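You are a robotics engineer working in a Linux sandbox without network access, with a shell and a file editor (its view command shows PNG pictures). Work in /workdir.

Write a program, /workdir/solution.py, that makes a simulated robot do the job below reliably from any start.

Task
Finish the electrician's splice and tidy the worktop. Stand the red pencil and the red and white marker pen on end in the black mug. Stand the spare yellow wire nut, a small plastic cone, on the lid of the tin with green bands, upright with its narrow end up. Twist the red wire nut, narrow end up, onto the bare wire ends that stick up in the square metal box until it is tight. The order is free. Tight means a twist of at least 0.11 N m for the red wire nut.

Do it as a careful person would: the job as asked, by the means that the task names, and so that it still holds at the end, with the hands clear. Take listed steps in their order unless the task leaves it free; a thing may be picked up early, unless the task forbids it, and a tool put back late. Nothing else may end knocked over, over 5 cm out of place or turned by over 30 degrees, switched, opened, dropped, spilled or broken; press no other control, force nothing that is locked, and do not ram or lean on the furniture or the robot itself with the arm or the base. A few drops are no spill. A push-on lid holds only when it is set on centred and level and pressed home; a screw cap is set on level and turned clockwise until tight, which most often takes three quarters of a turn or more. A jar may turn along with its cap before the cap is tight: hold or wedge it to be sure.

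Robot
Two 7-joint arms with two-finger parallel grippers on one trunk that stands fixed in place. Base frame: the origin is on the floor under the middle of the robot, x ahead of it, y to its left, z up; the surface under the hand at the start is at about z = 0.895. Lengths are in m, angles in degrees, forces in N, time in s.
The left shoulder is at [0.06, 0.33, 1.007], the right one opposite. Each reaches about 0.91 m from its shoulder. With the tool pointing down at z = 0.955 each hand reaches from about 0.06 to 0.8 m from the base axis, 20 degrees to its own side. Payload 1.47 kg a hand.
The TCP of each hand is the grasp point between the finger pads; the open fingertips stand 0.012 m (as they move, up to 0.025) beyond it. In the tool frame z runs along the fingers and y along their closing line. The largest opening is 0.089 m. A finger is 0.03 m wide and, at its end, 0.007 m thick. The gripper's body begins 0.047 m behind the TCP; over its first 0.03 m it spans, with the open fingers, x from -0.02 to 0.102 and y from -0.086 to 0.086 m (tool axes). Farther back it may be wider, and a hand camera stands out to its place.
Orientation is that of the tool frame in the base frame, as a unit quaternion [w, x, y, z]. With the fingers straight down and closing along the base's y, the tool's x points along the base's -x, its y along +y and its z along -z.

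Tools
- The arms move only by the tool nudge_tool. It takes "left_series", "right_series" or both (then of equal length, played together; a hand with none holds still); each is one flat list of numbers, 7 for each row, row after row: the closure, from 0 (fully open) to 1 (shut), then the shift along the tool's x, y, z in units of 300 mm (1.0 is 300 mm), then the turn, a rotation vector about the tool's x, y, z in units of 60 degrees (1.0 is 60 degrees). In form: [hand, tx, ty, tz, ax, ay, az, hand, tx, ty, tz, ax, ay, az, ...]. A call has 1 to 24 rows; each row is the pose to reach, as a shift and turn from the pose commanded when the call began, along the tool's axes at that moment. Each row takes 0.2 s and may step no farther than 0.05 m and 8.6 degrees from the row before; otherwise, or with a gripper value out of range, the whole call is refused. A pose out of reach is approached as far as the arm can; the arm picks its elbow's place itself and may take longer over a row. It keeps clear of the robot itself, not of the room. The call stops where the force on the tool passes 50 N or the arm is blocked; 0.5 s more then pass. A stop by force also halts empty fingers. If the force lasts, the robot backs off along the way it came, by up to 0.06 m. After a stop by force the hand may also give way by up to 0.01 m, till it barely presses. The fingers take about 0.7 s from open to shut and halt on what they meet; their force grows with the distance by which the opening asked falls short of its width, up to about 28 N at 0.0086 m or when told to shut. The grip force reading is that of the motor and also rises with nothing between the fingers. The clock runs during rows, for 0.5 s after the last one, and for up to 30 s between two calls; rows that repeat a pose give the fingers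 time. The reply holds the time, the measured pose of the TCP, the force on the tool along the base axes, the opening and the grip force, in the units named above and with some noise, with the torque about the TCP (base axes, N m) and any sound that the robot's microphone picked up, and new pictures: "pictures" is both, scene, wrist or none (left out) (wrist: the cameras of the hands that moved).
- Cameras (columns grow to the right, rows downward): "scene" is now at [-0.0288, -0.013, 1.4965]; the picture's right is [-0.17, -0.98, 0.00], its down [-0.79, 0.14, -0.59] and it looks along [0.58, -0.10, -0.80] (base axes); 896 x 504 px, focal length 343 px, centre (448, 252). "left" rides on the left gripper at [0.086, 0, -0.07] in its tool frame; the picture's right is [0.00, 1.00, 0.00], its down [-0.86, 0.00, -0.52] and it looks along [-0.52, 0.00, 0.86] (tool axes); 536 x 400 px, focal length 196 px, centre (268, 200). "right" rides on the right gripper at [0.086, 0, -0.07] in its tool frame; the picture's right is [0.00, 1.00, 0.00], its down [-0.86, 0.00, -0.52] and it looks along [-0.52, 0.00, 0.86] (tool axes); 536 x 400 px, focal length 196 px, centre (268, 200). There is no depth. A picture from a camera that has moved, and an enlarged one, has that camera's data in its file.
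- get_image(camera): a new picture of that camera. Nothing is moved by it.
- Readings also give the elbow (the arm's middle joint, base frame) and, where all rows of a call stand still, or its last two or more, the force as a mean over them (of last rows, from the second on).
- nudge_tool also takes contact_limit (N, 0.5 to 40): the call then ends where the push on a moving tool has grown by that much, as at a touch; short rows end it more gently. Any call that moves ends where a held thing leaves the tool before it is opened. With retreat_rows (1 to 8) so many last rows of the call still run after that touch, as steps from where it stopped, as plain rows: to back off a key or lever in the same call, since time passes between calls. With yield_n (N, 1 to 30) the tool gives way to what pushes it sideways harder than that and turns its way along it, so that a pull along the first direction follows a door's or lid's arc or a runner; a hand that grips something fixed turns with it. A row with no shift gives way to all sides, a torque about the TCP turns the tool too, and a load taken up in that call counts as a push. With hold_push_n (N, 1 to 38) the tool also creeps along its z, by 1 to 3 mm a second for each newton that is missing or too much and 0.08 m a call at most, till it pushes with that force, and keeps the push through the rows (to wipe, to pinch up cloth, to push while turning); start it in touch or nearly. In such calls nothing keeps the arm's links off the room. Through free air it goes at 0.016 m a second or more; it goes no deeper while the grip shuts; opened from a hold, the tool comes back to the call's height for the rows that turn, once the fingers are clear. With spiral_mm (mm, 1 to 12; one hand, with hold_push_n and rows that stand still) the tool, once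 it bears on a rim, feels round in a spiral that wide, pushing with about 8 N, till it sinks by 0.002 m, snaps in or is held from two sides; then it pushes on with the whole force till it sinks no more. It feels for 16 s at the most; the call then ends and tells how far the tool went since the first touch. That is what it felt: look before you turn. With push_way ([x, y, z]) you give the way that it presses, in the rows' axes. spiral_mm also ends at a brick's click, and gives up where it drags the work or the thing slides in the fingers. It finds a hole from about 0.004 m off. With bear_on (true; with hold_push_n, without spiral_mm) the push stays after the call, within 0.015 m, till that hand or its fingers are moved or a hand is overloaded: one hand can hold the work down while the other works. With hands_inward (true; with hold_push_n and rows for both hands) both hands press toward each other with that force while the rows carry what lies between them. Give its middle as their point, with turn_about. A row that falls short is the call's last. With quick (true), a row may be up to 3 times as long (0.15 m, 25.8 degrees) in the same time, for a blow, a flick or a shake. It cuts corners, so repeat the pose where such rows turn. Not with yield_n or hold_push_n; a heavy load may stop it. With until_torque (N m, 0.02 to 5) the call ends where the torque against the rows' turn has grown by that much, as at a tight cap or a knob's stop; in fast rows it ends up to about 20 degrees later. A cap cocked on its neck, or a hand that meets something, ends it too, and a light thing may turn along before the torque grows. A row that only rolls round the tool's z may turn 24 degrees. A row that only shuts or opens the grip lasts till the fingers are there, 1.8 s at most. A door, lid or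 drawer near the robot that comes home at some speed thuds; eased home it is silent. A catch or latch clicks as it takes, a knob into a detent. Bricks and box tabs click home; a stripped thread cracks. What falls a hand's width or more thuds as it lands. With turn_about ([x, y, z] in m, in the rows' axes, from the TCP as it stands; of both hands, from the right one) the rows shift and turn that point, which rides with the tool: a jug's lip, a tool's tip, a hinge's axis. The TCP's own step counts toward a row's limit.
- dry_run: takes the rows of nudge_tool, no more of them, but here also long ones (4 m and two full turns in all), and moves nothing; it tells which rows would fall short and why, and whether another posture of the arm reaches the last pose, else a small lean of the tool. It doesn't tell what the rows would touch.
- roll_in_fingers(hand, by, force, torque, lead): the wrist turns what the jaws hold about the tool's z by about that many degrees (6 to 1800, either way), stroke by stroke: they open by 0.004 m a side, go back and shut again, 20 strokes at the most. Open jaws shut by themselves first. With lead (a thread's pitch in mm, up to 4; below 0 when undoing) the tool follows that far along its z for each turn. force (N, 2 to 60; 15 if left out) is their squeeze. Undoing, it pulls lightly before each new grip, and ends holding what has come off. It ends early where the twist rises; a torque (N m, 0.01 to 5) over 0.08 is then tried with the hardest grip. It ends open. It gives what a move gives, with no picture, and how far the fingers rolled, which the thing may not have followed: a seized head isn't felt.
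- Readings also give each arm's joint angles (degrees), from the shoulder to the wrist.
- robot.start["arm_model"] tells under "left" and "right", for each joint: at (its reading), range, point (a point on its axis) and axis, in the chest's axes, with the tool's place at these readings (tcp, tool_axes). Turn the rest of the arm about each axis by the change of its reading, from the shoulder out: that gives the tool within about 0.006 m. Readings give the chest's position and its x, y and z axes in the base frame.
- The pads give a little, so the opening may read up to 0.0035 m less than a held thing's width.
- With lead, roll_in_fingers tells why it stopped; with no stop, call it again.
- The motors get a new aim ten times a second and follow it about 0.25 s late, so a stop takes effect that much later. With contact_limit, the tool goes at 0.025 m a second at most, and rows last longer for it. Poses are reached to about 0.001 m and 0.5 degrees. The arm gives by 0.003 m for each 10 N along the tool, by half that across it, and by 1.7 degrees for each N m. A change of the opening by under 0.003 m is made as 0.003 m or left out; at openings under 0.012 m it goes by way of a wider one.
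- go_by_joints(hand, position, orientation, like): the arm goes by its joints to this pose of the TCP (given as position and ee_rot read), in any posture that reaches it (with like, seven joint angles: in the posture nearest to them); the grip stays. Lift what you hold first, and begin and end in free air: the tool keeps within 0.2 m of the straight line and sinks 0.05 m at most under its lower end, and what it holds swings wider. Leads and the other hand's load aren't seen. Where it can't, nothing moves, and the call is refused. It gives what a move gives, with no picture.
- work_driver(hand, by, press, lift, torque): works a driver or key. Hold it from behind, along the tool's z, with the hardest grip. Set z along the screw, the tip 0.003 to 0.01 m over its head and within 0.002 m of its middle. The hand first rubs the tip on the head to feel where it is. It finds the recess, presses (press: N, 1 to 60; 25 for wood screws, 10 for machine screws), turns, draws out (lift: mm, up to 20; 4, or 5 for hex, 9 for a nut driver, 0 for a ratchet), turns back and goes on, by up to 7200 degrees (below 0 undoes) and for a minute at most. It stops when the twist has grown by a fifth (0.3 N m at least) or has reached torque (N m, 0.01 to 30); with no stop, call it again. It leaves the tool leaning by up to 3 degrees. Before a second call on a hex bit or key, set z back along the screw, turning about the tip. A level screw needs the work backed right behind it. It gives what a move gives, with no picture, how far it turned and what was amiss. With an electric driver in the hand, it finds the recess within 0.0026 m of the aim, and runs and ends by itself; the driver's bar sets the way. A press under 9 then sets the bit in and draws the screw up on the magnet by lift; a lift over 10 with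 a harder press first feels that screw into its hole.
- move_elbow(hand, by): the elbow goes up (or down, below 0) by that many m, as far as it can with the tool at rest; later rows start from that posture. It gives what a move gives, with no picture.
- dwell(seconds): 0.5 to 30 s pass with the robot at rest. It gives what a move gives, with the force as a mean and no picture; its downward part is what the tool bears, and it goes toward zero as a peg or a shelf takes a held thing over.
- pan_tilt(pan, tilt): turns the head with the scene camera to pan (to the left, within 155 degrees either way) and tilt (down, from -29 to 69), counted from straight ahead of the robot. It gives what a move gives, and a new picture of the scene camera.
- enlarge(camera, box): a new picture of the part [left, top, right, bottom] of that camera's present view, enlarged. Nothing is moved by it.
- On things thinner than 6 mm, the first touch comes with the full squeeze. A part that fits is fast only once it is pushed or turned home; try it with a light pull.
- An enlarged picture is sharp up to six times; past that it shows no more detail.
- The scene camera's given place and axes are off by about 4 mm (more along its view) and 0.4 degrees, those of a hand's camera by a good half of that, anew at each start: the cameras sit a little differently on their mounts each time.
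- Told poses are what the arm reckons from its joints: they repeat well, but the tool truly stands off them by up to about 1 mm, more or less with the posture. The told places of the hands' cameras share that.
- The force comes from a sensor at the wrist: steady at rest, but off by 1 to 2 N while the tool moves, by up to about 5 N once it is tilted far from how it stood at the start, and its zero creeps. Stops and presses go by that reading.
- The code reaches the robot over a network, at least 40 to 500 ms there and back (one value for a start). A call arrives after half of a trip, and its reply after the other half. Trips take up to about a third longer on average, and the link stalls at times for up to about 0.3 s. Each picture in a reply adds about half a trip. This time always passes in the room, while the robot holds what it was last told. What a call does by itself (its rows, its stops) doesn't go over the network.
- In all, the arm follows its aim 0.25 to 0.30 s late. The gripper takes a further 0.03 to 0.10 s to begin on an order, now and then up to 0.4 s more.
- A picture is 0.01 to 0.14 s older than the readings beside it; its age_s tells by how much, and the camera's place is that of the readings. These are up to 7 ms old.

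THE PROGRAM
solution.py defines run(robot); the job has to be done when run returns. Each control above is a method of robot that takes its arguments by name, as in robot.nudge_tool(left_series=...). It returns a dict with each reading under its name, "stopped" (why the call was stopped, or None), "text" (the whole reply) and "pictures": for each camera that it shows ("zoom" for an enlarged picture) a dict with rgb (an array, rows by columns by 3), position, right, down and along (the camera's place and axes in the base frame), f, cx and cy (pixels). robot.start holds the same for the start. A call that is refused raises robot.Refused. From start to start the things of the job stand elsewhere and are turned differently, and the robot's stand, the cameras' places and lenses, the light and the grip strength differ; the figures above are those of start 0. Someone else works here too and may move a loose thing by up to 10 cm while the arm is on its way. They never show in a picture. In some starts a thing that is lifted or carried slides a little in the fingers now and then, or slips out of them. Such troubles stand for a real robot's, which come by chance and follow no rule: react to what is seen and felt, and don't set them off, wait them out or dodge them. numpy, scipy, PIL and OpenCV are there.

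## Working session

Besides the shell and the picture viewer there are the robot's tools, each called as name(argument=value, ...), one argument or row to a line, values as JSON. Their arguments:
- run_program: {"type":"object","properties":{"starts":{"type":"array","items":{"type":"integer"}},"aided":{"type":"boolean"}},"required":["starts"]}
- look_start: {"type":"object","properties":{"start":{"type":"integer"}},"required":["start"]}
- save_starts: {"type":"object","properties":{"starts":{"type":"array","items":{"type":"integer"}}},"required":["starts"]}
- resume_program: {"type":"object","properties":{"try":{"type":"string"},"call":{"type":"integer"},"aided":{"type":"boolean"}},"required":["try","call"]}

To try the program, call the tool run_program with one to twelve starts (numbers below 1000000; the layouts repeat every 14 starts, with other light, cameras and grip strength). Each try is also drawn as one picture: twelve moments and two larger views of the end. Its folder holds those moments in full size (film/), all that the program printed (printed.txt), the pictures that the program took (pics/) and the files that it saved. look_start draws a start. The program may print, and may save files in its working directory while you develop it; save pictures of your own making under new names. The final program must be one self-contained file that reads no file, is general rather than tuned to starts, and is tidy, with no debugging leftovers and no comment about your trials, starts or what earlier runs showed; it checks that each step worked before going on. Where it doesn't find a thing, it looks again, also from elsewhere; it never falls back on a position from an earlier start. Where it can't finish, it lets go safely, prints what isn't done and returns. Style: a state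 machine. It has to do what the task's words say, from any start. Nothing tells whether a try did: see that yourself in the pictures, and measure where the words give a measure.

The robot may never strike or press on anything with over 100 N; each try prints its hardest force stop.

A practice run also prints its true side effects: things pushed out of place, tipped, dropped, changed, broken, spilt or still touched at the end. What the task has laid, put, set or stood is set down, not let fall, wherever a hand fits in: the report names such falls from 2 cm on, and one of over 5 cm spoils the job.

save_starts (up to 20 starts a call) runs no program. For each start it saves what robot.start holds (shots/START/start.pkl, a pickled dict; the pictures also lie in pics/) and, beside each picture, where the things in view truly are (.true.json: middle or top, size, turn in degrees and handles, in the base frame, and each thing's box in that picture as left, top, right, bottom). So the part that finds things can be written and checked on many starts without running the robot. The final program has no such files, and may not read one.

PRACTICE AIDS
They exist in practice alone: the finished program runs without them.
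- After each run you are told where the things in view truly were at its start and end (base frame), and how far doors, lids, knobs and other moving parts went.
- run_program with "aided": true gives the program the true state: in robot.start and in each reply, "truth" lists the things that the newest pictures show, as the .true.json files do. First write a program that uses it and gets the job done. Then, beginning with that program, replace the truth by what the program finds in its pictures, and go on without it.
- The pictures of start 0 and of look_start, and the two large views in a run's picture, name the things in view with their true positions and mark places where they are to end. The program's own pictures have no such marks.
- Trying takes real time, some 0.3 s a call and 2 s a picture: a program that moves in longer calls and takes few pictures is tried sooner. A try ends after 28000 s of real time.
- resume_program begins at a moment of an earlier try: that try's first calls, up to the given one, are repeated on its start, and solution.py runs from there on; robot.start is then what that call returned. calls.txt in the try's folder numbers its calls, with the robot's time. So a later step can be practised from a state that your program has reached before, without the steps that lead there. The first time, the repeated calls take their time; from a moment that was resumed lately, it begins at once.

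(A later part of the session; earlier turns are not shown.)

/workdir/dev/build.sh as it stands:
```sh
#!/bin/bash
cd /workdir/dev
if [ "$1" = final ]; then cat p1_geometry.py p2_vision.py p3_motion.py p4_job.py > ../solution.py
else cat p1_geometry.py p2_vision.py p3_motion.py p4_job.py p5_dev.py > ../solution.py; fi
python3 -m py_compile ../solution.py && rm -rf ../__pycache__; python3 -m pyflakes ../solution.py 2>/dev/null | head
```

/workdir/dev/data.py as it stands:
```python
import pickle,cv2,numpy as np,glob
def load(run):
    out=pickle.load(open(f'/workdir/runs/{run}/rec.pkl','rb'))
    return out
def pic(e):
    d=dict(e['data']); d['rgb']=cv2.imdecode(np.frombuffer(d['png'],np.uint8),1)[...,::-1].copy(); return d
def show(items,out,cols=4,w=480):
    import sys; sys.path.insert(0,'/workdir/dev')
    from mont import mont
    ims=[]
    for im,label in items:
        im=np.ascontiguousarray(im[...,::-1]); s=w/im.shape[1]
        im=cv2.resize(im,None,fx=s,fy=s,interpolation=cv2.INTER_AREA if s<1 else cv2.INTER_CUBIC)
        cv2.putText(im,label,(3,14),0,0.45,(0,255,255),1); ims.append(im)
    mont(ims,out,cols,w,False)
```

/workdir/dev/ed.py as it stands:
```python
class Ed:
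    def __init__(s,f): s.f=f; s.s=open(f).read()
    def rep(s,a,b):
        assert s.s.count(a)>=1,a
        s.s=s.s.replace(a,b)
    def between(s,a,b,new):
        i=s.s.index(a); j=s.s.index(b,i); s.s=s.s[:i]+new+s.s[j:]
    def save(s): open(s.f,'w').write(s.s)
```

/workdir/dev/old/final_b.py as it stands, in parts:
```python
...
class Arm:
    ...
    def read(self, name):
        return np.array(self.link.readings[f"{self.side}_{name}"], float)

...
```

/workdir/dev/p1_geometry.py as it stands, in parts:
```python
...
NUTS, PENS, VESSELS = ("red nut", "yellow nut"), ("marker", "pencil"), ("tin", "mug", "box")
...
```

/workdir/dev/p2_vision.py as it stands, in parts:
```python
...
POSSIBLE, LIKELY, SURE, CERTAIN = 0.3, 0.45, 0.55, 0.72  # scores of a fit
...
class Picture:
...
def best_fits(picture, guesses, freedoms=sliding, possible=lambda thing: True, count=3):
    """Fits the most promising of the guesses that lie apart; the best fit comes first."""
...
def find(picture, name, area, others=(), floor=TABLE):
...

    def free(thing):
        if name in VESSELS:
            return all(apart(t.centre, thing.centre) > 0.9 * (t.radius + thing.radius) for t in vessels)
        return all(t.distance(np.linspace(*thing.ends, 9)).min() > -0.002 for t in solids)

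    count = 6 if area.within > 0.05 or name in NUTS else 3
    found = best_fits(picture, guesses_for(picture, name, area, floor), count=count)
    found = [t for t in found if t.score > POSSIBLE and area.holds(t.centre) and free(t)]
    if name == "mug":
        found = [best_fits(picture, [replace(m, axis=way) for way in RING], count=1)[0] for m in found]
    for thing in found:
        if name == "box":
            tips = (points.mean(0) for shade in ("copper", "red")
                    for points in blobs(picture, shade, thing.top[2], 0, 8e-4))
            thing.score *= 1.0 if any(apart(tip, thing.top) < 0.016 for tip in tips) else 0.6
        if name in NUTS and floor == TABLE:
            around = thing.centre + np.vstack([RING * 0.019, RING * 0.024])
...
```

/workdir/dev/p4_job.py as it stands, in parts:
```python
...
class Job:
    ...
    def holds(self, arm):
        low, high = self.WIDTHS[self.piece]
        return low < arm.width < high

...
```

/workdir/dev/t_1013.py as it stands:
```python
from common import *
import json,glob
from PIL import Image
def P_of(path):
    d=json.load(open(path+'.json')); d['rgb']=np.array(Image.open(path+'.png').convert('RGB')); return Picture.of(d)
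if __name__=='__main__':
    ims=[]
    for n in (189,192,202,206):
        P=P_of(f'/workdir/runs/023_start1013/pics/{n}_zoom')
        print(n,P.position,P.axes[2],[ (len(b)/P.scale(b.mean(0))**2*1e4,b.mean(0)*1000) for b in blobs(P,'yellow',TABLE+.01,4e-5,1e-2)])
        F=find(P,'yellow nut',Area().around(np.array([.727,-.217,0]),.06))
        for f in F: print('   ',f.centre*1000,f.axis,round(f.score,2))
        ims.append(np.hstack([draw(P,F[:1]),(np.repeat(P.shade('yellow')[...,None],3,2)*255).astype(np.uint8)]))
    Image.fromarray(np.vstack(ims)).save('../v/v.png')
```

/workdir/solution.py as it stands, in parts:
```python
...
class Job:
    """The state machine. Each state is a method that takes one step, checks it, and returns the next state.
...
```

View /workdir/v/v.png

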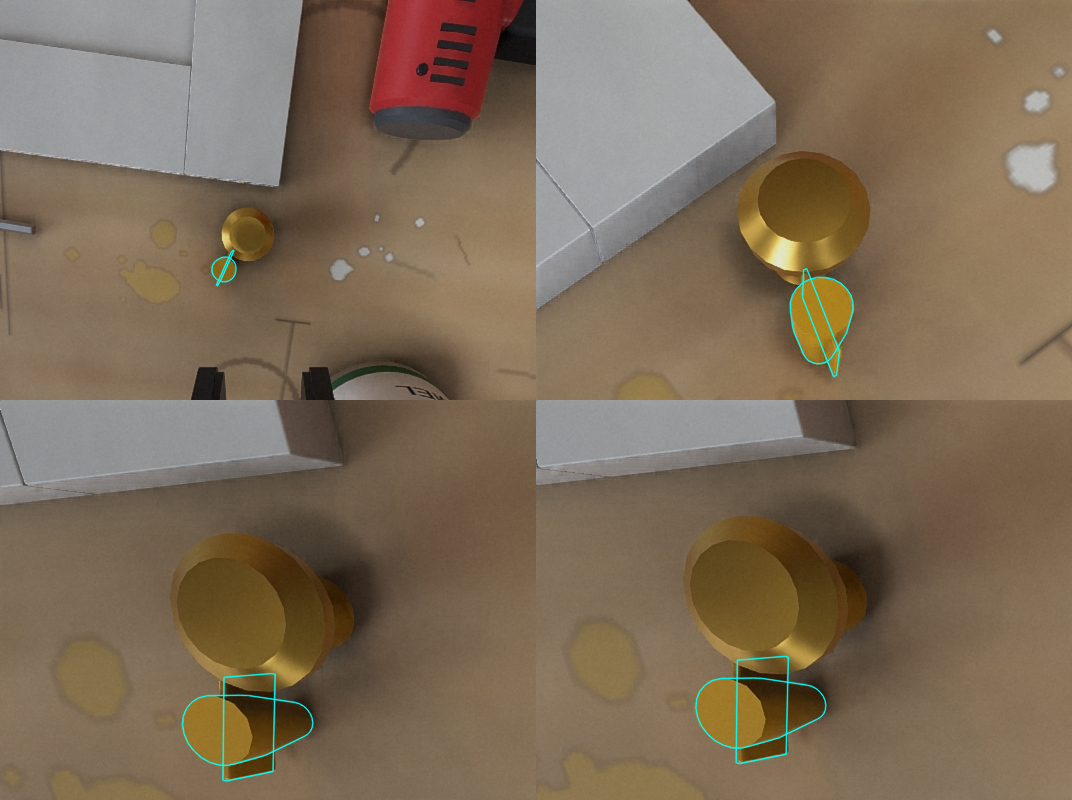

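```bash
cd /workdir/dev && python3 - <<'EOF'
from ed import Ed
e=Ed('p2_vision.py')
e.rep('''    found = [t for t in found if t.score > POSSIBLE and area.holds(t.centre) and free(t)]
''','''    if name in NUTS:  # either end may be the narrow one
        found += best_fits(picture, [replace(t, axis=-t.axis) for t in found[:1]])
    found = [t for t in found if t.score > POSSIBLE and area.holds(t.centre) and free(t)]
''')
e.save()
EOF
python3 t_1013.py | head -40; cat p5_dev.py; sed -n 165,195p ../runs/023_start1013/calls.txt | cut -c1-150; tail -3 ../runs/023_start1013/calls.txt | cut -c1-150
```

```text
189 [ 0.8 -0.2  1.2] [-0.3 -0.  -1. ] [(10.157369874862612, array([ 745.1, -227.3,  905. ]))]
    [ 724.3 -216.   908. ] [0. 0. 1.] 0.76
    [ 727.8 -217.6  908. ] [ 0.  0. -1.] 0.73
    [ 727.8 -217.6  908. ] [ 0.  0. -1.] 0.73
    [ 754.4 -231.6  902.4] [-0.3 -1.   0. ] 0.54
    [ 754.4 -228.8  902.4] [-0.4  0.9  0. ] 0.53
    [ 756.3 -228.4  902.4] [ 0.7 -0.7  0. ] 0.52
    [ 755.6 -233.   902.4] [0.6 0.8 0. ] 0.52
192 [ 0.6 -0.1  1.2] [ 0.2 -0.1 -1. ] [(9.62488707786227, array([ 749.1, -231.3,  905. ]))]
    [ 731.7 -220.3  908. ] [0. 0. 1.] 0.64
    [ 731.7 -220.3  908. ] [0. 0. 1.] 0.64
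    [ 728.9 -218.   908. ] [ 0.  0. -1.] 0.63
    [ 758.7 -240.4  902.4] [ 1. -0.  0.] 0.59
    [ 758.2 -240.1  902.4] [0.9 0.4 0. ] 0.59
    [ 757.2 -237.   902.4] [0. 1. 0.] 0.54
    [ 763.  -237.   902.4] [-0.1 -1.   0. ] 0.53
202 [ 0.7 -0.4  1.2] [-0.3  0.  -1. ] [(13.053181008368714, array([ 744.1, -219.4,  905. ]))]
    [ 727.8 -216.9  908. ] [ 0.  0. -1.] 0.54
    [ 727.5 -212.5  908. ] [0. 0. 1.] 0.53
    [ 756.  -227.4  902.4] [0.7 0.7 0. ] 0.53
    [ 727.6 -214.1  902.4] [ 0.1 -1.   0. ] 0.5
    [ 727.6 -207.1  902.4] [0.3 0.9 0. ] 0.45
    [ 725.  -207.   902.4] [-0.6  0.8  0. ] 0.41
    [ 724.2 -212.4  902.4] [-0.7 -0.7  0. ] 0.4
206 [ 0.7 -0.4  1.2] [-0.3  0.  -1. ] [(13.037962972803768, array([ 744.2, -219.4,  905. ]))]
    [ 727.7 -216.9  908. ] [ 0.  0. -1.] 0.64
    [ 727.7 -212.1  908. ] [0. 0. 1.] 0.62
    [ 727.6 -214.1  902.4] [ 0.1 -1.   0. ] 0.57
    [ 727.3 -207.1  902.4] [0.1 1.  0. ] 0.54
    [ 755.5 -226.7  902.4] [0.8 0.7 0. ] 0.52
    [ 755.3 -228.6  902.4] [-0.6 -0.8  0. ] 0.51
    [ 725.2 -209.5  902.4] [-1.  0.  0.] 0.47


# ---- development wrapper: logs, records, guards
import pickle, time, traceback, builtins
NAMES={'pencil':'pencil','marker pen':'marker','yellow wire nut':'yellow nut','red wire nut':'red nut','enamel tin':'tin','junction box':'box','mug2':'mug'}
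class Budget(Exception): pass
class Rec:
    def __init__(s,robot):
        s.r=robot; s.start=robot.start; s.Refused=robot.Refused; s.n=0; s.truth={}; s.pics=[]; s.tag=''; s.src='start'; s.last=robot.start; s.job=None; s.lines=[]; s.inhand=None; s.note(robot.start,'start')
    def log(s,*a):
        s.lines.append(f"[{s.n} t{s.last.get('t')}] "+' '.join(str(x) for x in a))
    def note(s,rep,name):
        if 't' in rep: s.last=dict(s.last,**rep)
        J=s.job
        for t in rep.get('truth',[]) or []:
            if t['name'] in NAMES:
                n=NAMES[t['name']]; old=s.truth.get(n); c=np.array(t.get('centre',t.get('top')))
                held=J and J.arm.load and J.arm.load.name==n
                if old and not held and np.linalg.norm(c-np.array(old.get('centre',old.get('top'))))>0.004: s.log('  TRUTH moved',n,old.get('centre',old.get('top')),'->',c,t['yaw'],t.get('tilt'),'since',old['at'])
                s.truth[n]=dict(t,at=s.n)
                if held and (rep.get('pictures') or {}):
                    side=J.arm.side; P=Pose(np.array(s.last[side+'_position']),Rotation.from_quat(np.roll(s.last[side+'_ee_rot'],-1)).as_matrix())
                    ax=heading(t['yaw'])*np.cos(np.radians(t['tilt']))+UP*np.sin(np.radians(t['tilt']))
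                    s.log('  TRUTH in hand',n,((P.to_tool(c)-J.arm.load.held.centre)*1000).round(1),'tilt',t['tilt'],'thought',round(np.degrees(np.arcsin(np.clip(J.arm.load.carried(P).axis[2],-1,1)))),'w',s.last[side+'_width'])
        for c,p in (rep.get('pictures') or {}).items():
            d={k:v for k,v in p.items() if k!='rgb'}; d['png']=cv2.imencode('.png',np.asarray(p['rgb'])[...,::-1])[1].tobytes()
            s.pics.append(dict(cam=c,src=getattr(s,'src',c),n=s.n,tag=s.tag,data=d,truth=dict(s.truth),things=J and {k:(t.centre,t.axis) for k,t in J.things.items()},read={k:v for k,v in s.last.items() if k.startswith(('left_','right_'))}))
        if rep.get('stopped'): s.log('  stopped',name,str(rep['stopped'])[:85])
        for k in rep:
            if 'sound' in k or 'heard' in k: s.log('  SOUND',rep[k])
    def __getattr__(s,name):
        f=getattr(s.r,name)
        def g(**kw):
            if s.n>900: raise Budget()
            s.src=kw.get('camera','scene')
            try: rep=f(**kw)
            except s.Refused as ex: s.log('  REFUSED',name,ex,np.round(kw.get('like',0)),np.round(kw.get('position',0),3)); raise
            s.n+=1; s.note(rep,name); J=s.job
            if J and J.arm.load and name=='go_by_joints':
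                p=np.array(s.last[J.arm.side+'_position'])
                s.log('   carried at',p.round(3),'EDGE' if p[0]<J.bench.front+0.04 else '')
            return rep
        return g
def run(robot):
    np.set_printoptions(precision=4,suppress=True,linewidth=200)
    rec=Rec(robot); job=Job(rec); rec.job=job
    def err(t):
        T=rec.truth.get('box' if t.name=='wire' else t.name)
        return '' if not T else f"err {((t.centre-np.array(T.get('centre',T.get('top'))))[:2]*1000).round(1)}"
    def fmt(v):
        if isinstance(v,Thing): return f"<{v.name} {v.centre.round(3)} ax {v.axis.round(2)} s{v.score:.2f} {err(v)}>"
        if isinstance(v,Pose): return f"<pose {v.position.round(3)} yaw {v.yaw:.0f} tilt {v.tilt:.0f}>"
        if isinstance(v,(tuple,list)): return '('+', '.join(fmt(x) for x in v)+')'
        return f'{v:.4f}' if isinstance(v,float) else str(v)
    def wrapm(name,state):
        f=getattr(job,name)
        def g(*a,**k):
            if state: rec.tag=name+' '+job.piece; rec.log('STATE',name,job.piece,job.arm.side,'q',job.arm.joints.round().astype(int))
            else: old=rec.tag; rec.tag=old+'/'+name
            try: r=f(*a,**k)
            except Trouble as e:
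                if state: rec.log('TROUBLE',e)
                raise
            finally:
                if not state: rec.tag=old
            if name=='survey': rec.log('  things',*[fmt(t) for t in job.things.values()])
            if name=='choose_grasp': r_=(job.arm.side,job.grasp.pose,float(job.grasp.cost),job.detour); rec.log('  grasp',fmt(r_))
            elif not state: rec.log('  ',name,fmt(r))
            return r
        setattr(job,name,g)
    for n in 'survey locate approach grip carry seat regrip twist set_on_tin put_in_mug set_down check recover finish give_up report'.split(): wrapm(n,True)
    for n in 'look_down look_at_place see_again sight_twice confirm_place choose_grasp draw_tight'.split(): wrapm(n,False)
    for arm in job.arms.values():
        def feel(*a,_f=arm.feel,_arm=arm,**k):
            r=_f(*a,**k); rec.log('   feel',r,'foot',_arm.load and _arm.pose.to_base(_arm.load.foot),fmt(_arm.pose)); return r
        arm.feel=feel
        def rows(r,_f=arm.rows,_arm=arm,**k):
            out=_f(r,**k)
            if 'hold_push_n' in k: rec.log('   push',fmt(_arm.pose),'z',_arm.pose.position[2],'tz',_arm.read('torque')[2])
            return out
        arm.rows=rows
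    global best_fits
    _bf=best_fits
    def best_fits(*a,**k):
        r=_bf(*a,**k)
        if r and (any(w in rec.tag for w in('see_again',)) or r[0].name in PENS and r[0].centre[2]>TABLE+0.03): rec.log('      fit',fmt(r[0]))
        return r
    global find
    _f=find
    def find(*a,**k):
        r=_f(*a,**k)
        if any(w in rec.tag for w in('confirm','finish')): rec.log('      find',rec.src,fmt(r[:2]))
        return r
    try: job.run()
    except Budget: print('BUDGET'); rec.log('BUDGET')
    except Exception: print(traceback.format_exc()[-700:]); rec.log(traceback.format_exc())
    finally:
        open('log.txt','w').write('\n'.join(rec.lines)+'\n'); pickle.dump(rec.pics,open('rec.pkl','wb'))
165 219.9 s enlarge
166 220.1 s enlarge
167 221.3 s go_by_joints
168 223.0 s go_by_joints
169 224.6 s go_by_joints
170 225.6 s go_by_joints
171 225.7 s get_image
172 226.0 s enlarge
173 226.1 s enlarge
174 226.2 s enlarge
175 226.4 s enlarge
176 226.7 s enlarge
177 226.8 s enlarge
178 227.0 s enlarge
179 228.5 s go_by_joints
180 230.1 s go_by_joints
181 231.5 s go_by_joints
182 233.0 s go_by_joints
183 233.0 s get_image
184 233.8 s enlarge
185 235.4 s go_by_joints
186 236.9 s go_by_joints
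187 236.9 s get_image
188 238.0 s enlarge
189 239.2 s go_by_joints
190 239.3 s get_image
191 240.0 s enlarge
192 242.3 s go_by_joints
193 243.7 s go_by_joints
194 243.8 s get_image
195 244.0 s enlarge
565 659.5 s go_by_joints
566 659.5 s enlarge
567 659.8 s enlarge
```

```bash
cd /workdir/dev && time python3 t_knob.py
```

```text
look_down 132 77 [0.8 0.9 0.9]
  true ('020_start62', 192, 'yellow nut', 'look_down', np.True_, np.float32(0.77), np.True_, np.False_)
  true ('019_start58', 198, 'yellow nut', 'look_down', np.True_, np.float32(0.78), np.True_, np.False_)
  true ('020_start57', 87, 'red nut', 'look_down', np.True_, np.float64(0.8), np.True_, np.True_)
  true ('020_start64', 282, 'yellow nut', 'look_down', np.True_, np.float32(0.81), np.True_, np.False_)
  true ('020_start65', 22, 'red nut', 'look_down', np.True_, np.float32(0.81), np.True_, np.False_)
  true ('019_start59', 219, 'yellow nut', 'look_down', np.True_, np.float32(0.81), np.True_, np.False_)
  true ('019_start60', 490, 'yellow nut', 'look_down', np.True_, np.float32(0.81), np.True_, np.False_)
  true ('020_start64', 184, 'red nut', 'look_down', np.True_, np.float32(0.82), np.True_, np.False_)
  true ('020_start64', 239, 'yellow nut', 'look_down', np.True_, np.float32(0.82), np.True_, np.False_)
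  true ('019_start57', 473, 'yellow nut', 'look_down', np.True_, np.float32(0.82), np.True_, np.False_)
  true ('019_start59', 319, 'yellow nut', 'look_down', np.True_, np.float32(0.82), np.True_, np.False_)
  true ('020_start57', 353, 'yellow nut', 'look_down', np.True_, np.float32(0.83), np.True_, np.False_)
  false ('020_start65', 385, 'yellow nut', 'look_down', np.False_, np.float64(0.62), np.True_, np.True_)
  false ('020_start57', 491, 'yellow nut', 'look_down', np.False_, np.float64(0.59), np.True_, np.True_)
  false ('020_start57', 739, 'yellow nut', 'look_down', np.False_, np.float64(0.59), np.True_, np.True_)
  false ('020_start57', 807, 'yellow nut', 'look_down', np.False_, np.float64(0.59), np.True_, np.True_)
  false ('020_start57', 550, 'yellow nut', 'look_down', np.False_, np.float64(0.58), np.True_, np.True_)
  false ('020_start62', 157, 'yellow nut', 'look_down', np.False_, np.float64(0.58), np.True_, np.True_)
  false ('020_start65', 216, 'yellow nut', 'look_down', np.False_, np.float64(0.58), np.True_, np.True_)
  false ('019_start56', 624, 'yellow nut', 'look_down', np.False_, np.float64(0.58), np.True_, np.True_)
  false ('019_start56', 626, 'yellow nut', 'look_down', np.False_, np.float64(0.58), np.True_, np.True_)
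  false ('019_start56', 628, 'yellow nut', 'look_down', np.False_, np.float64(0.58), np.True_, np.True_)
  false ('019_start56', 629, 'yellow nut', 'look_down', np.False_, np.float64(0.58), np.True_, np.True_)
  false ('019_start56', 630, 'yellow nut', 'look_down', np.False_, np.float64(0.58), np.True_, np.True_)
see_again 141 14 [0.8 0.9 0.9]
  true ('019_start62', 400, 'red nut', 'see_again', np.True_, np.float64(0.61), np.True_, np.True_)
  true ('020_start65', 542, 'yellow nut', 'see_again', np.True_, np.float32(0.62), np.True_, np.False_)
  true ('019_start62', 380, 'red nut', 'see_again', np.True_, np.float64(0.63), np.True_, np.True_)
  true ('019_start62', 420, 'red nut', 'see_again', np.True_, np.float64(0.66), np.True_, np.True_)
  true ('020_start60', 243, 'yellow nut', 'see_again', np.True_, np.float64(0.7), np.True_, np.True_)
  true ('020_start57', 66, 'red nut', 'see_again', np.True_, np.float64(0.81), np.True_, np.True_)
  true ('020_start57', 93, 'red nut', 'see_again', np.True_, np.float64(0.81), np.True_, np.True_)
  true ('020_start56', 210, 'yellow nut', 'see_again', np.True_, np.float32(0.81), np.True_, np.False_)
  true ('020_start60', 61, 'red nut', 'see_again', np.True_, np.float64(0.82), np.True_, np.True_)
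  true ('020_start65', 71, 'red nut', 'see_again', np.True_, np.float64(0.82), np.True_, np.True_)
  true ('020_start56', 68, 'red nut', 'see_again', np.True_, np.float64(0.83), np.True_, np.True_)
  true ('020_start62', 61, 'red nut', 'see_again', np.True_, np.float64(0.83), np.True_, np.True_)
  false ('020_start62', 169, 'yellow nut', 'see_again', np.False_, np.float32(0.6), np.True_, np.False_)
  false ('020_start62', 399, 'yellow nut', 'see_again', np.False_, np.float32(0.6), np.True_, np.False_)
  false ('020_start62', 275, 'yellow nut', 'see_again', np.False_, np.float32(0.58), np.True_, np.False_)
  false ('020_start57', 619, 'yellow nut', 'see_again', np.False_, np.float32(0.56), np.True_, np.False_)
  false ('020_start57', 433, 'yellow nut', 'see_again', np.False_, np.float64(0.55), np.True_, np.True_)
  false ('020_start57', 500, 'yellow nut', 'see_again', np.False_, np.float64(0.54), np.True_, np.True_)
  false ('020_start65', 391, 'yellow nut', 'see_again', np.False_, np.float64(0.52), np.True_, np.True_)
  false ('020_start57', 685, 'yellow nut', 'see_again', np.False_, np.float64(0.48), np.True_, np.True_)
  false ('020_start57', 748, 'yellow nut', 'see_again', np.False_, np.float32(0.47), np.True_, np.False_)
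  false ('020_start57', 560, 'yellow nut', 'see_again', np.False_, np.float32(0.46), np.True_, np.False_)
  false ('020_start57', 873, 'yellow nut', 'see_again', np.False_, np.float64(0.44), np.True_, np.True_)
  false ('020_start57', 816, 'yellow nut', 'see_again', np.False_, np.float64(0.43), np.True_, np.True_)
real	1m46.004s
user	3m4.331s
sys	0m2.422s
```

```bash
cd /workdir/dev && sed -n 85,150p ../runs/023_start1013/calls.txt | cut -c1-120 | paste - - - ; ls old
```

```text
85 128.7 s go_by_joints	86 128.8 s get_image	87 129.3 s enlarge
88 129.7 s enlarge	89 132.4 s go_by_joints	90 134.8 s go_by_joints
91 136.9 s go_by_joints	92 139.1 s nudge_tool	93 141.4 s go_by_joints
94 143.7 s go_by_joints	95 145.6 s go_by_joints	96 145.7 s enlarge
97 145.9 s get_image	98 148.8 s nudge_tool	99 149.8 s nudge_tool
100 150.8 s nudge_tool	101 151.8 s nudge_tool	102 153.2 s nudge_tool
103 154.6 s nudge_tool	104 155.8 s go_by_joints	105 157.2 s go_by_joints
106 158.4 s nudge_tool	107 159.6 s nudge_tool	108 161.1 s go_by_joints
109 162.6 s go_by_joints	110 162.6 s enlarge	111 162.7 s enlarge
112 162.8 s enlarge	113 162.9 s enlarge	114 163.1 s enlarge
115 163.2 s enlarge	116 163.3 s enlarge	117 163.4 s enlarge
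118 167.7 s go_by_joints	119 167.8 s get_image	120 168.0 s enlarge
121 170.2 s go_by_joints	122 172.0 s go_by_joints	123 172.1 s enlarge
124 173.1 s go_by_joints	125 175.1 s go_by_joints	126 177.0 s go_by_joints
127 178.2 s go_by_joints	128 178.3 s get_image	129 178.5 s enlarge
130 180.0 s go_by_joints	131 181.9 s go_by_joints	132 184.0 s go_by_joints
133 184.9 s go_by_joints	134 185.0 s enlarge	135 186.0 s go_by_joints
136 187.9 s go_by_joints	137 189.9 s go_by_joints	138 190.9 s go_by_joints
139 191.0 s get_image	140 191.3 s enlarge	141 192.5 s go_by_joints
142 194.4 s go_by_joints	143 196.4 s go_by_joints	144 197.3 s go_by_joints
145 197.4 s enlarge	146 198.4 s go_by_joints	147 200.5 s go_by_joints
148 202.6 s go_by_joints	149 203.7 s go_by_joints	150 203.8 s get_image
b19
final_a.py
final_b.py
p1_geometry.py
p2_014.py
p2_a.py
p2_camera.py
p3_014.py
p3_a.py
p3_motion.py
p4_014.py
p4_a.py
p5_clean.py
p5_drop.py
sol_014.py
```

```bash
cd /workdir/dev && ./build.sh && cat >> ../solution.py <<'EOF'

_run=run
def run(robot):
    class R:
        def __init__(s):
            s.start=dict(robot.start); print(sorted(s.start)); s.start['pictures']={}
            for c in ('left','right','scene'): s.start['pictures'][c]=robot.get_image(camera=c)['pictures'][c]
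        def __getattr__(s,n): return getattr(robot,n)
    _i=Job.__init__
    def init(self,r):
        _i(self,r); self.done={'red nut','marker','pencil'}; self.sure=set(self.done); self.sent={'yellow nut'}
    Job.__init__=init
    _run(R())
EOF
```

```text
(no output)
```

resume_program(
  try="023_start1013",
  call=109,
)

```text
start 1013: the program ran to its end; ended at 520 s after 294 calls; force stops 0; side effects: brass knob tipped; brass knob was pushed out of place; brass knob was dropped, not set down; picture: runs/029_start1013/film.png
truly, at the start (base frame, m): pencil middle [0.459, 0.044, 0.899], turned -93.0 degrees; mug2 top [0.713, 0.334, 0.902], turned -149.0 degrees; marker pen middle [0.61, 0.477, 0.904], turned 41.0 degrees; yellow wire nut middle [0.594, -0.07, 0.908], turned -179.0 degrees; enamel tin middle [0.619, -0.34, 0.955], turned 60.0 degrees; junction box middle [0.516, 0.253, 0.925], turned 177.0 degrees; red wire nut middle [0.57, 0.15, 0.908], turned -180.0 degrees
truly, at the end (base frame, m): pencil middle [0.697, 0.342, 0.988], turned -41.0 degrees; mug2 top [0.713, 0.334, 0.902], turned -149.0 degrees; marker pen middle [0.718, 0.317, 0.968], turned 104.0 degrees; yellow wire nut middle [0.618, -0.342, 1.028], turned -180.0 degrees; enamel tin middle [0.619, -0.34, 0.955], turned 60.0 degrees; junction box middle [0.518, 0.253, 0.925], turned 179.0 degrees
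truly, parts that move: peninsula end upper drawer slides from 0 (shut) to 434 (open) mm: 0 at the start, 0 to 0 on the way, 0 at the end; driver battery release tab slides from 0 (shut) to 2 (open) mm: -0 at the start, -0 to -0 on the way, -0 at the end; impact driver direction slider slides from 0 (shut) to 8 (open) mm: 0 at the start, 0 to 0 on the way, 0 at the end; impact driver trigger slides from 0 (shut) to 8 (open) mm: -0 at the start, -0 to -0 on the way, -0 at the end; cordless drill direction slider slides from 0 (shut) to 8 (open) mm: 0 at the start, 0 to 0 on the way, 0 at the end; drill battery release tab slides from 0 (shut) to 2 (open) mm: -0 at the start, -0 to -0 on the way, -0 at the end; peninsula fastener upper drawer slides from 0 (shut) to 434 (open) mm: 0 at the start, 0 to 0 on the way, 0 at the end; peninsula middle first door turns from 0 (shut) to 100 (open) degrees: 0 at the start, 0 to 0 on the way, 0 at the end
['arm_model', 'chest axes', 'chest position', 'head pan, tilt', 'left_contact_force', 'left_ee_rot', 'left_elbow', 'left_finger_force', 'left_joint angles', 'left_position', 'left_torque', 'left_width', 'pictures', 'right_contact_force', 'right_ee_rot', 'right_elbow', 'right_finger_force', 'right_joint angles', 'right_position', 'right_torque', 'right_width', 'stopped', 't', 'text']
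yellow nut: the right arm was stopped: stopped (right hand): the held thing left the tool; the commanded pose is now the measured one
marker: it is not seen in its place
pencil: it is not seen in its place
The job is done.
```

```bash
cd /workdir/dev && md5sum ../solution.py && grep -v -E 'fit |find |carried' ../runs/029_start1013/log.txt | cut -c1-170 | head -70; ls ../runs/029_start1013/film
```

```text
278bba193a9b5aaaa43fe4bcd5e1a0b4  ../solution.py
[0 t162.6] STATE survey red nut left q [-51 -18  -4  92  -1 105 -66]
[9 t164.0]   things <tin [ 0.626 -0.343  0.895] ax [1. 0. 0.] s0.96 > <mug [0.718 0.333 0.895] ax [0.89 0.45 0.  ] s0.72 > <box [0.522 0.254 0.895] ax [ 1.   -0.02  0.  ]
[9 t164.0] STATE locate yellow nut left q [-51 -18  -4  92  -1 105 -66]
[13 t171.0]    look_down <tin [ 0.618 -0.342  0.895] ax [1. 0. 0.] s0.92 >
[24 t186.1]    look_down <tin [ 0.621 -0.338  0.895] ax [1. 0. 0.] s0.84 >
[35 t198.8]    look_down <tin [ 0.62  -0.338  0.895] ax [1. 0. 0.] s0.77 >
[46 t211.3]    look_down <tin [ 0.622 -0.342  0.895] ax [1. 0. 0.] s0.97 >
[51 t217.9]    look_at_place None
[55 t220.9]    look_down <yellow nut [ 0.724 -0.215  0.908] ax [0. 0. 1.] s0.76 >
[58 t223.2]    look_down <yellow nut [ 0.728 -0.217  0.908] ax [ 0.  0. -1.] s0.79 >
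[59 t223.2]   grasp (right, <pose [ 0.725 -0.215  0.929] yaw -30 tilt 30>, 0.2111, True)
[59 t223.2] STATE approach yellow nut right q [ 9 14  1 85  0 66  0]
[62 t228.6]    see_again <yellow nut [ 0.727 -0.217  0.908] ax [ 0.  0. -1.] s0.78 >
[63 t228.6] STATE grip yellow nut right q [ 14  26   2  90 -30  46  63]
[69 t237.2] STATE carry yellow nut right q [ 14  25   1  91 -30  46  63]
[69 t237.2] STATE set_down yellow nut right q [ 14  25   1  91 -30  46  63]
[71 t239.9]   stopped go_by_joints stopped (right hand): the held thing left the tool; the commanded pose is now the mea
[71 t239.9]   SOUND thud
[71 t239.9] TROUBLE the right arm was stopped: stopped (right hand): the held thing left the tool; the commanded pose is now the measured one
[71 t239.9] STATE recover yellow nut right q [ 18  23  -2  77 -21  62  46]
[73 t242.3] STATE survey yellow nut right q [ 18  24  -1  73 -21  65  45]
[83 t247.6]   things <tin [ 0.622 -0.342  0.895] ax [1. 0. 0.] s0.96 > <mug [0.712 0.334 0.895] ax [0.76 0.65 0.  ] s0.72 > <box [0.518 0.255 0.895] ax [ 1.   -0.02  0.  
[83 t247.6] STATE locate yellow nut right q [-51 -18  -4  92  -2 105 -65]
[86 t253.4]    look_down <tin [ 0.62  -0.339  0.895] ax [1. 0. 0.] s0.82 >
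[86 t253.4]    look_at_place None
[91 t259.2]    look_down <yellow nut [ 0.609 -0.189  0.908] ax [ 0.  0. -1.] s0.93 >
[94 t266.4]   grasp (left, <pose [ 0.607 -0.186  0.929] yaw -60 tilt 30>, 0.1132, True)
[94 t266.4] STATE approach yellow nut left q [-52 -18  -4  92  -1 106 -65]
[100 t273.6]    see_again <yellow nut [ 0.607 -0.19   0.908] ax [ 0.  0. -1.] s0.90 >
[101 t273.6] STATE grip yellow nut left q [ 41  38   1  74  13  41 -27]
[106 t281.8] STATE carry yellow nut left q [ 41  37   1  74  13  40 -26]
[106 t281.8] STATE set_down yellow nut left q [ 41  37   1  74  13  40 -26]
[112 t291.9]   stopped nudge_tool stopped in row 8 (left hand): the force on the tool changed by as much as was asked; 
[112 t291.9]    feel True foot [0.5196 0.0602 0.9021] <pose [0.545 0.06  0.924] yaw -0 tilt -25>
[114 t294.6] STATE survey yellow nut left q [ 26  39  -2  60  12 103  24]
[125 t301.5]   things <tin [ 0.62  -0.339  0.895] ax [1. 0. 0.] s0.82 > <mug [0.708 0.338 0.895] ax [0.83 0.55 0.  ] s0.72 > <box [0.513 0.258 0.895] ax [ 1.   -0.02  0. 
[125 t301.5] STATE locate yellow nut left q [-51 -18  -4  92  -1 105 -65]
[131 t311.0]    look_down <tin [ 0.618 -0.342  0.895] ax [1. 0. 0.] s0.93 >
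[131 t311.0]    look_at_place None
[135 t316.6]    look_down <yellow nut [0.535 0.051 0.902] ax [-1.  0.  0.] s0.89 >
[139 t325.7]   grasp (right, <pose [0.525 0.051 0.923] yaw 180 tilt -20>, 0.2893, False)
[139 t325.7] STATE approach yellow nut right q [-51 -18  -4  93  -1 105 -65]
[144 t333.6]    see_again <yellow nut [0.534 0.051 0.902] ax [-1.  0.  0.] s0.93 >
[145 t333.6] STATE grip yellow nut right q [  41   15    3  103  -19   49 -126]
[147 t338.6]   stopped nudge_tool stopped in row 6 (right hand): the force on the tool changed by as much as was asked;
[147 t338.6]    feel True foot None <pose [0.525 0.051 0.923] yaw 180 tilt -20>
[149 t341.4] STATE carry yellow nut right q [  40   15    4  103  -19   49 -126]
[149 t341.4] STATE set_on_tin yellow nut right q [  40   15    4  103  -19   49 -126]
[155 t350.0]    confirm_place True
[157 t355.1]   stopped nudge_tool stopped in row 9 (right hand): the force on the tool changed by as much as was asked;
[157 t355.1]    feel True foot [ 0.618  -0.3424  1.0146] <pose [ 0.618 -0.363  1.038] yaw 90 tilt 70>
[159 t355.1]    confirm_place True
[161 t358.1] STATE check yellow nut right q [ -27   32    0   75   62  108 -117]
[167 t367.4]    look_down <tin [ 0.621 -0.341  0.895] ax [1. 0. 0.] s0.95 >
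[170 t371.8]    look_at_place <yellow nut [ 0.618 -0.34   1.028] ax [0. 0. 1.] s0.62 >
[170 t371.8] STATE finish yellow nut right q [  2  -9  -3 112  -1  62   0]
[173 t375.9] STATE finish red nut right q [-52 -18  -4  93  -1 105 -65]
[174 t375.9] STATE check marker right q [-52 -18  -4  93  -1 105 -65]
[178 t380.6]    look_down <mug [0.715 0.333 0.895] ax [-0.85 -0.52  0.  ] s0.84 >
[178 t380.6]    look_at_place None
[178 t380.6] TROUBLE it is not seen in its place
[178 t380.6] STATE recover marker left q [-2  8  1 92  0 65  0]
[179 t383.8] STATE survey marker left q [-2  9  1 88  0 68  0]
[189 t386.9]   things <tin [ 0.621 -0.341  0.895] ax [1. 0. 0.] s0.95 > <mug [0.715 0.334 0.895] ax [0.83 0.55 0.  ] s0.72 > <box [0.52  0.255 0.895] ax [ 1.   -0.02  0. 
[189 t386.9] STATE locate marker left q [-51 -18  -4  92  -1 105 -65]
[193 t394.1]    look_down <mug [0.715 0.333 0.895] ax [-0.85 -0.52  0.  ] s0.82 >
[193 t394.1]    look_at_place None
[196 t396.6]    look_down <marker [0.612 0.478 0.904] ax [0.76 0.65 0.  ] s0.83 >
[197 t396.6]   grasp (left, <pose [0.568 0.441 0.923] yaw 40 tilt 35>, 1.2751, False)
[197 t396.6] STATE approach marker left q [-14  -8  -1 110   0  62   0]
00_0s.png
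01_23s.png
02_45s.png
03_80s.png
04_105s.png
05_132s.png
06_163s.png
07_196s.png
08_245s.png
09_341s.png
10_425s.png
11_520s.png
```

View /workdir/runs/029_start1013/film.png

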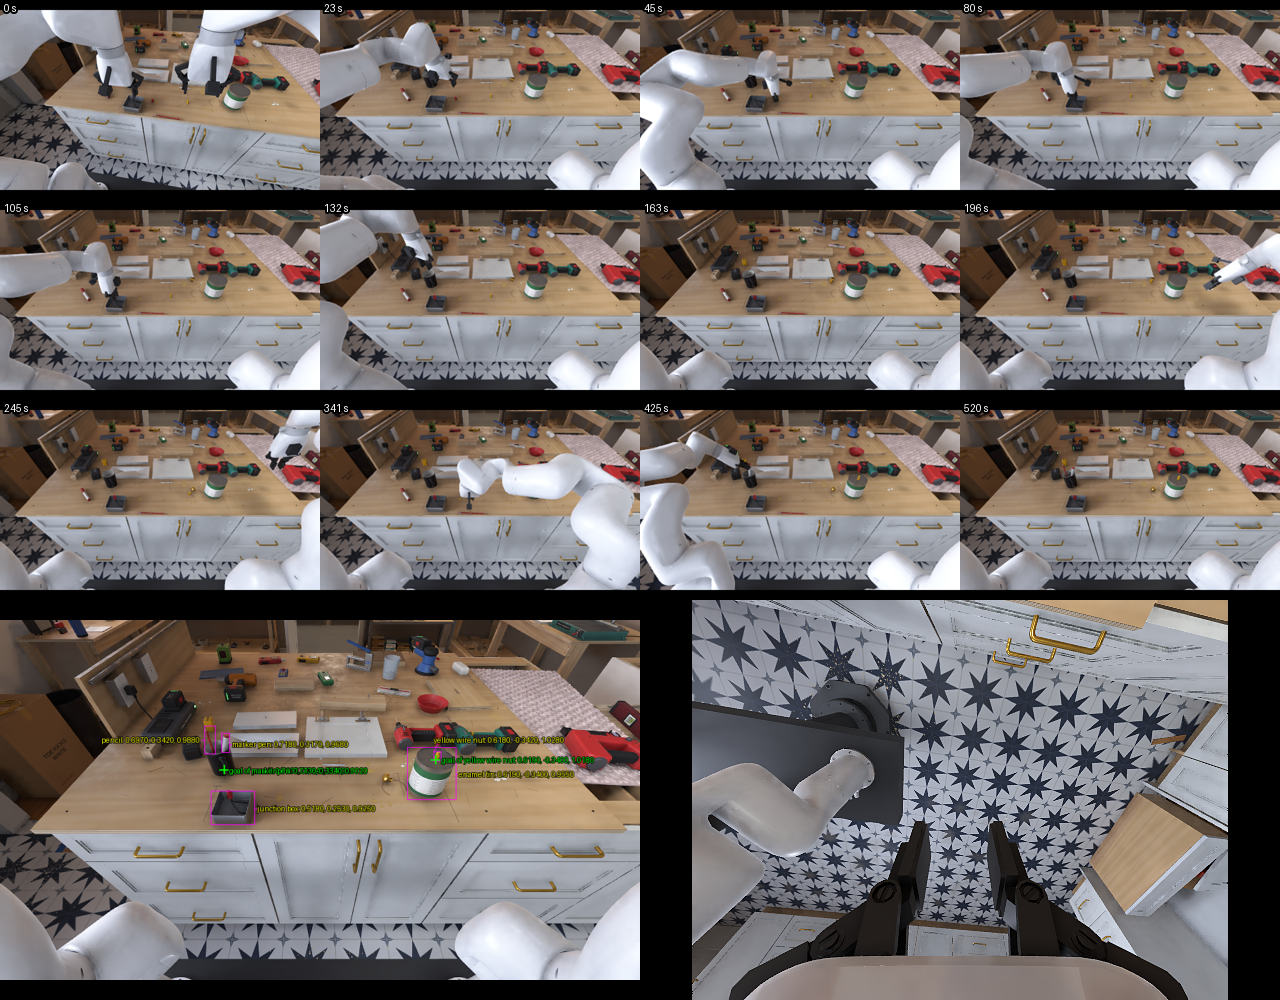

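```bash
cd /workdir/dev && grep -n -E '^(17[2-9]|18[0-4]) ' ../runs/029_start1013/calls.txt | cut -c1-80; cat > ../solution.py <<'EOF'
def run(robot):
    r=robot.enlarge(camera='right',box=[168,150,368,300]); print(robot.start['right_width'],robot.start['right_position'],robot.start['right_contact_force'])
EOF
```

```text
172:172 226.4 s nudge_tool
173:173 228.6 s go_by_joints
174:174 228.7 s enlarge
175:175 228.9 s get_image
176:176 231.7 s nudge_tool
177:177 232.7 s nudge_tool
178:178 233.7 s nudge_tool
179:179 234.7 s nudge_tool
180:180 235.8 s nudge_tool
181:181 237.2 s nudge_tool
182:182 238.7 s go_by_joints
183:183 239.9 s go_by_joints
184:184 241.1 s nudge_tool
```

resume_program(
  try="029_start1013",
  call=181,
)

```text
start 1013: the program ran to its end; ended at 237 s after 1 calls; force stops 0; side effects: nut yellow tipped; brass knob was pushed out of place; brass knob is still touched; picture: runs/030_start1013/film.png
truly, at the start (base frame, m): pencil middle [0.459, 0.044, 0.899], turned -93.0 degrees; mug2 top [0.713, 0.334, 0.902], turned -149.0 degrees; marker pen middle [0.61, 0.477, 0.904], turned 41.0 degrees; yellow wire nut middle [0.594, -0.07, 0.908], turned -179.0 degrees; enamel tin middle [0.619, -0.34, 0.955], turned 60.0 degrees; junction box middle [0.516, 0.253, 0.925], turned 177.0 degrees; red wire nut middle [0.57, 0.15, 0.908], turned -180.0 degrees
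truly, at the end (base frame, m): pencil middle [0.459, 0.044, 0.899], turned -93.0 degrees; mug2 top [0.713, 0.334, 0.902], turned -149.0 degrees; marker pen middle [0.61, 0.477, 0.904], turned 41.0 degrees; yellow wire nut middle [0.727, -0.217, 0.908], turned 165.0 degrees; enamel tin middle [0.619, -0.34, 0.955], turned 60.0 degrees; junction box middle [0.518, 0.253, 0.925], turned 179.0 degrees; brass knob middle [0.751, -0.23, 0.954], turned 176.0 degrees; long driver bit middle [0.735, -0.05, 0.898], turned -92.0 degrees; impact driver middle [0.92, -0.374, 0.925], turned 0.0 degrees; hinged door blank middle [0.923, -0.095, 0.912], turned -90.0 degrees
truly, parts that move: peninsula end upper drawer slides from 0 (shut) to 434 (open) mm: 0 at the start, 0 to 0 on the way, 0 at the end; driver battery release tab slides from 0 (shut) to 2 (open) mm: -0 at the start, -0 to -0 on the way, -0 at the end; drill battery release tab slides from 0 (shut) to 2 (open) mm: -0 at the start, -0 to -0 on the way, -0 at the end; peninsula fastener upper drawer slides from 0 (shut) to 434 (open) mm: 0 at the start, 0 to 0 on the way, 0 at the end
0.028 [0.7239, -0.2151, 0.9733] [-0.3, 0.1, -1.2]
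```

```bash
cd /workdir/dev && cp old/final_b.py ../solution.py && cat t_lying.py | head -30; python3 - <<'EOF'
from data import *
import glob,collections
# widths of held nuts over earlier dev runs
import re
W=collections.Counter()
for f in glob.glob('/workdir/runs/02[02]_start*/log.txt')+glob.glob('/workdir/runs/01[79]_start*/log.txt'):
    for m in re.finditer(r'TRUTH in hand (\w+ nut).* w ([\d.]+)',open(f).read()): W[round(float(m.group(2)),3)]+=1
print(sorted(W.items()))
EOF
```

```text
import sys,pickle,time
for f in ('p1_geometry','p2_vision','p3_motion','p4_job'): exec(open(f'/workdir/dev/{f}.py').read())
np.set_printoptions(precision=2,suppress=True,linewidth=200)
class R: pass
def mk(n=6):
    r=R(); r.start=pickle.load(open(f'/workdir/shots/{n}/start.pkl','rb')); r.Refused=Exception
    return Job(r)
if __name__=='__main__':
    J=mk(); P=J.planner
    J.things.update(tin=Thing('tin',np.array([.525,-.305,TABLE]),heading(0.)),mug=Thing('mug',np.array([.459,.295,TABLE]),heading(-16.)),box=Thing('box',np.array([.65,.19,TABLE]),heading(0.)))
    for yaw in (85.,-95.):
        nut=Thing('yellow nut',np.array([.709,-.262,TABLE+.0062]),unit(heading(yaw)-.13*UP))
        for a in J.arms.values():
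            for g in P.grasps(a,nut):
                print(yaw,a.side,round(g.pose.tilt),round(g.cost,2),[round(P.at_rest(a,g,np.array([x,y,TABLE]))[0],1) for x,y in ((.48,0),(.48,-.1),(.48,.1),(.56,0))])
[(0.015, 52), (0.016, 93)]
```

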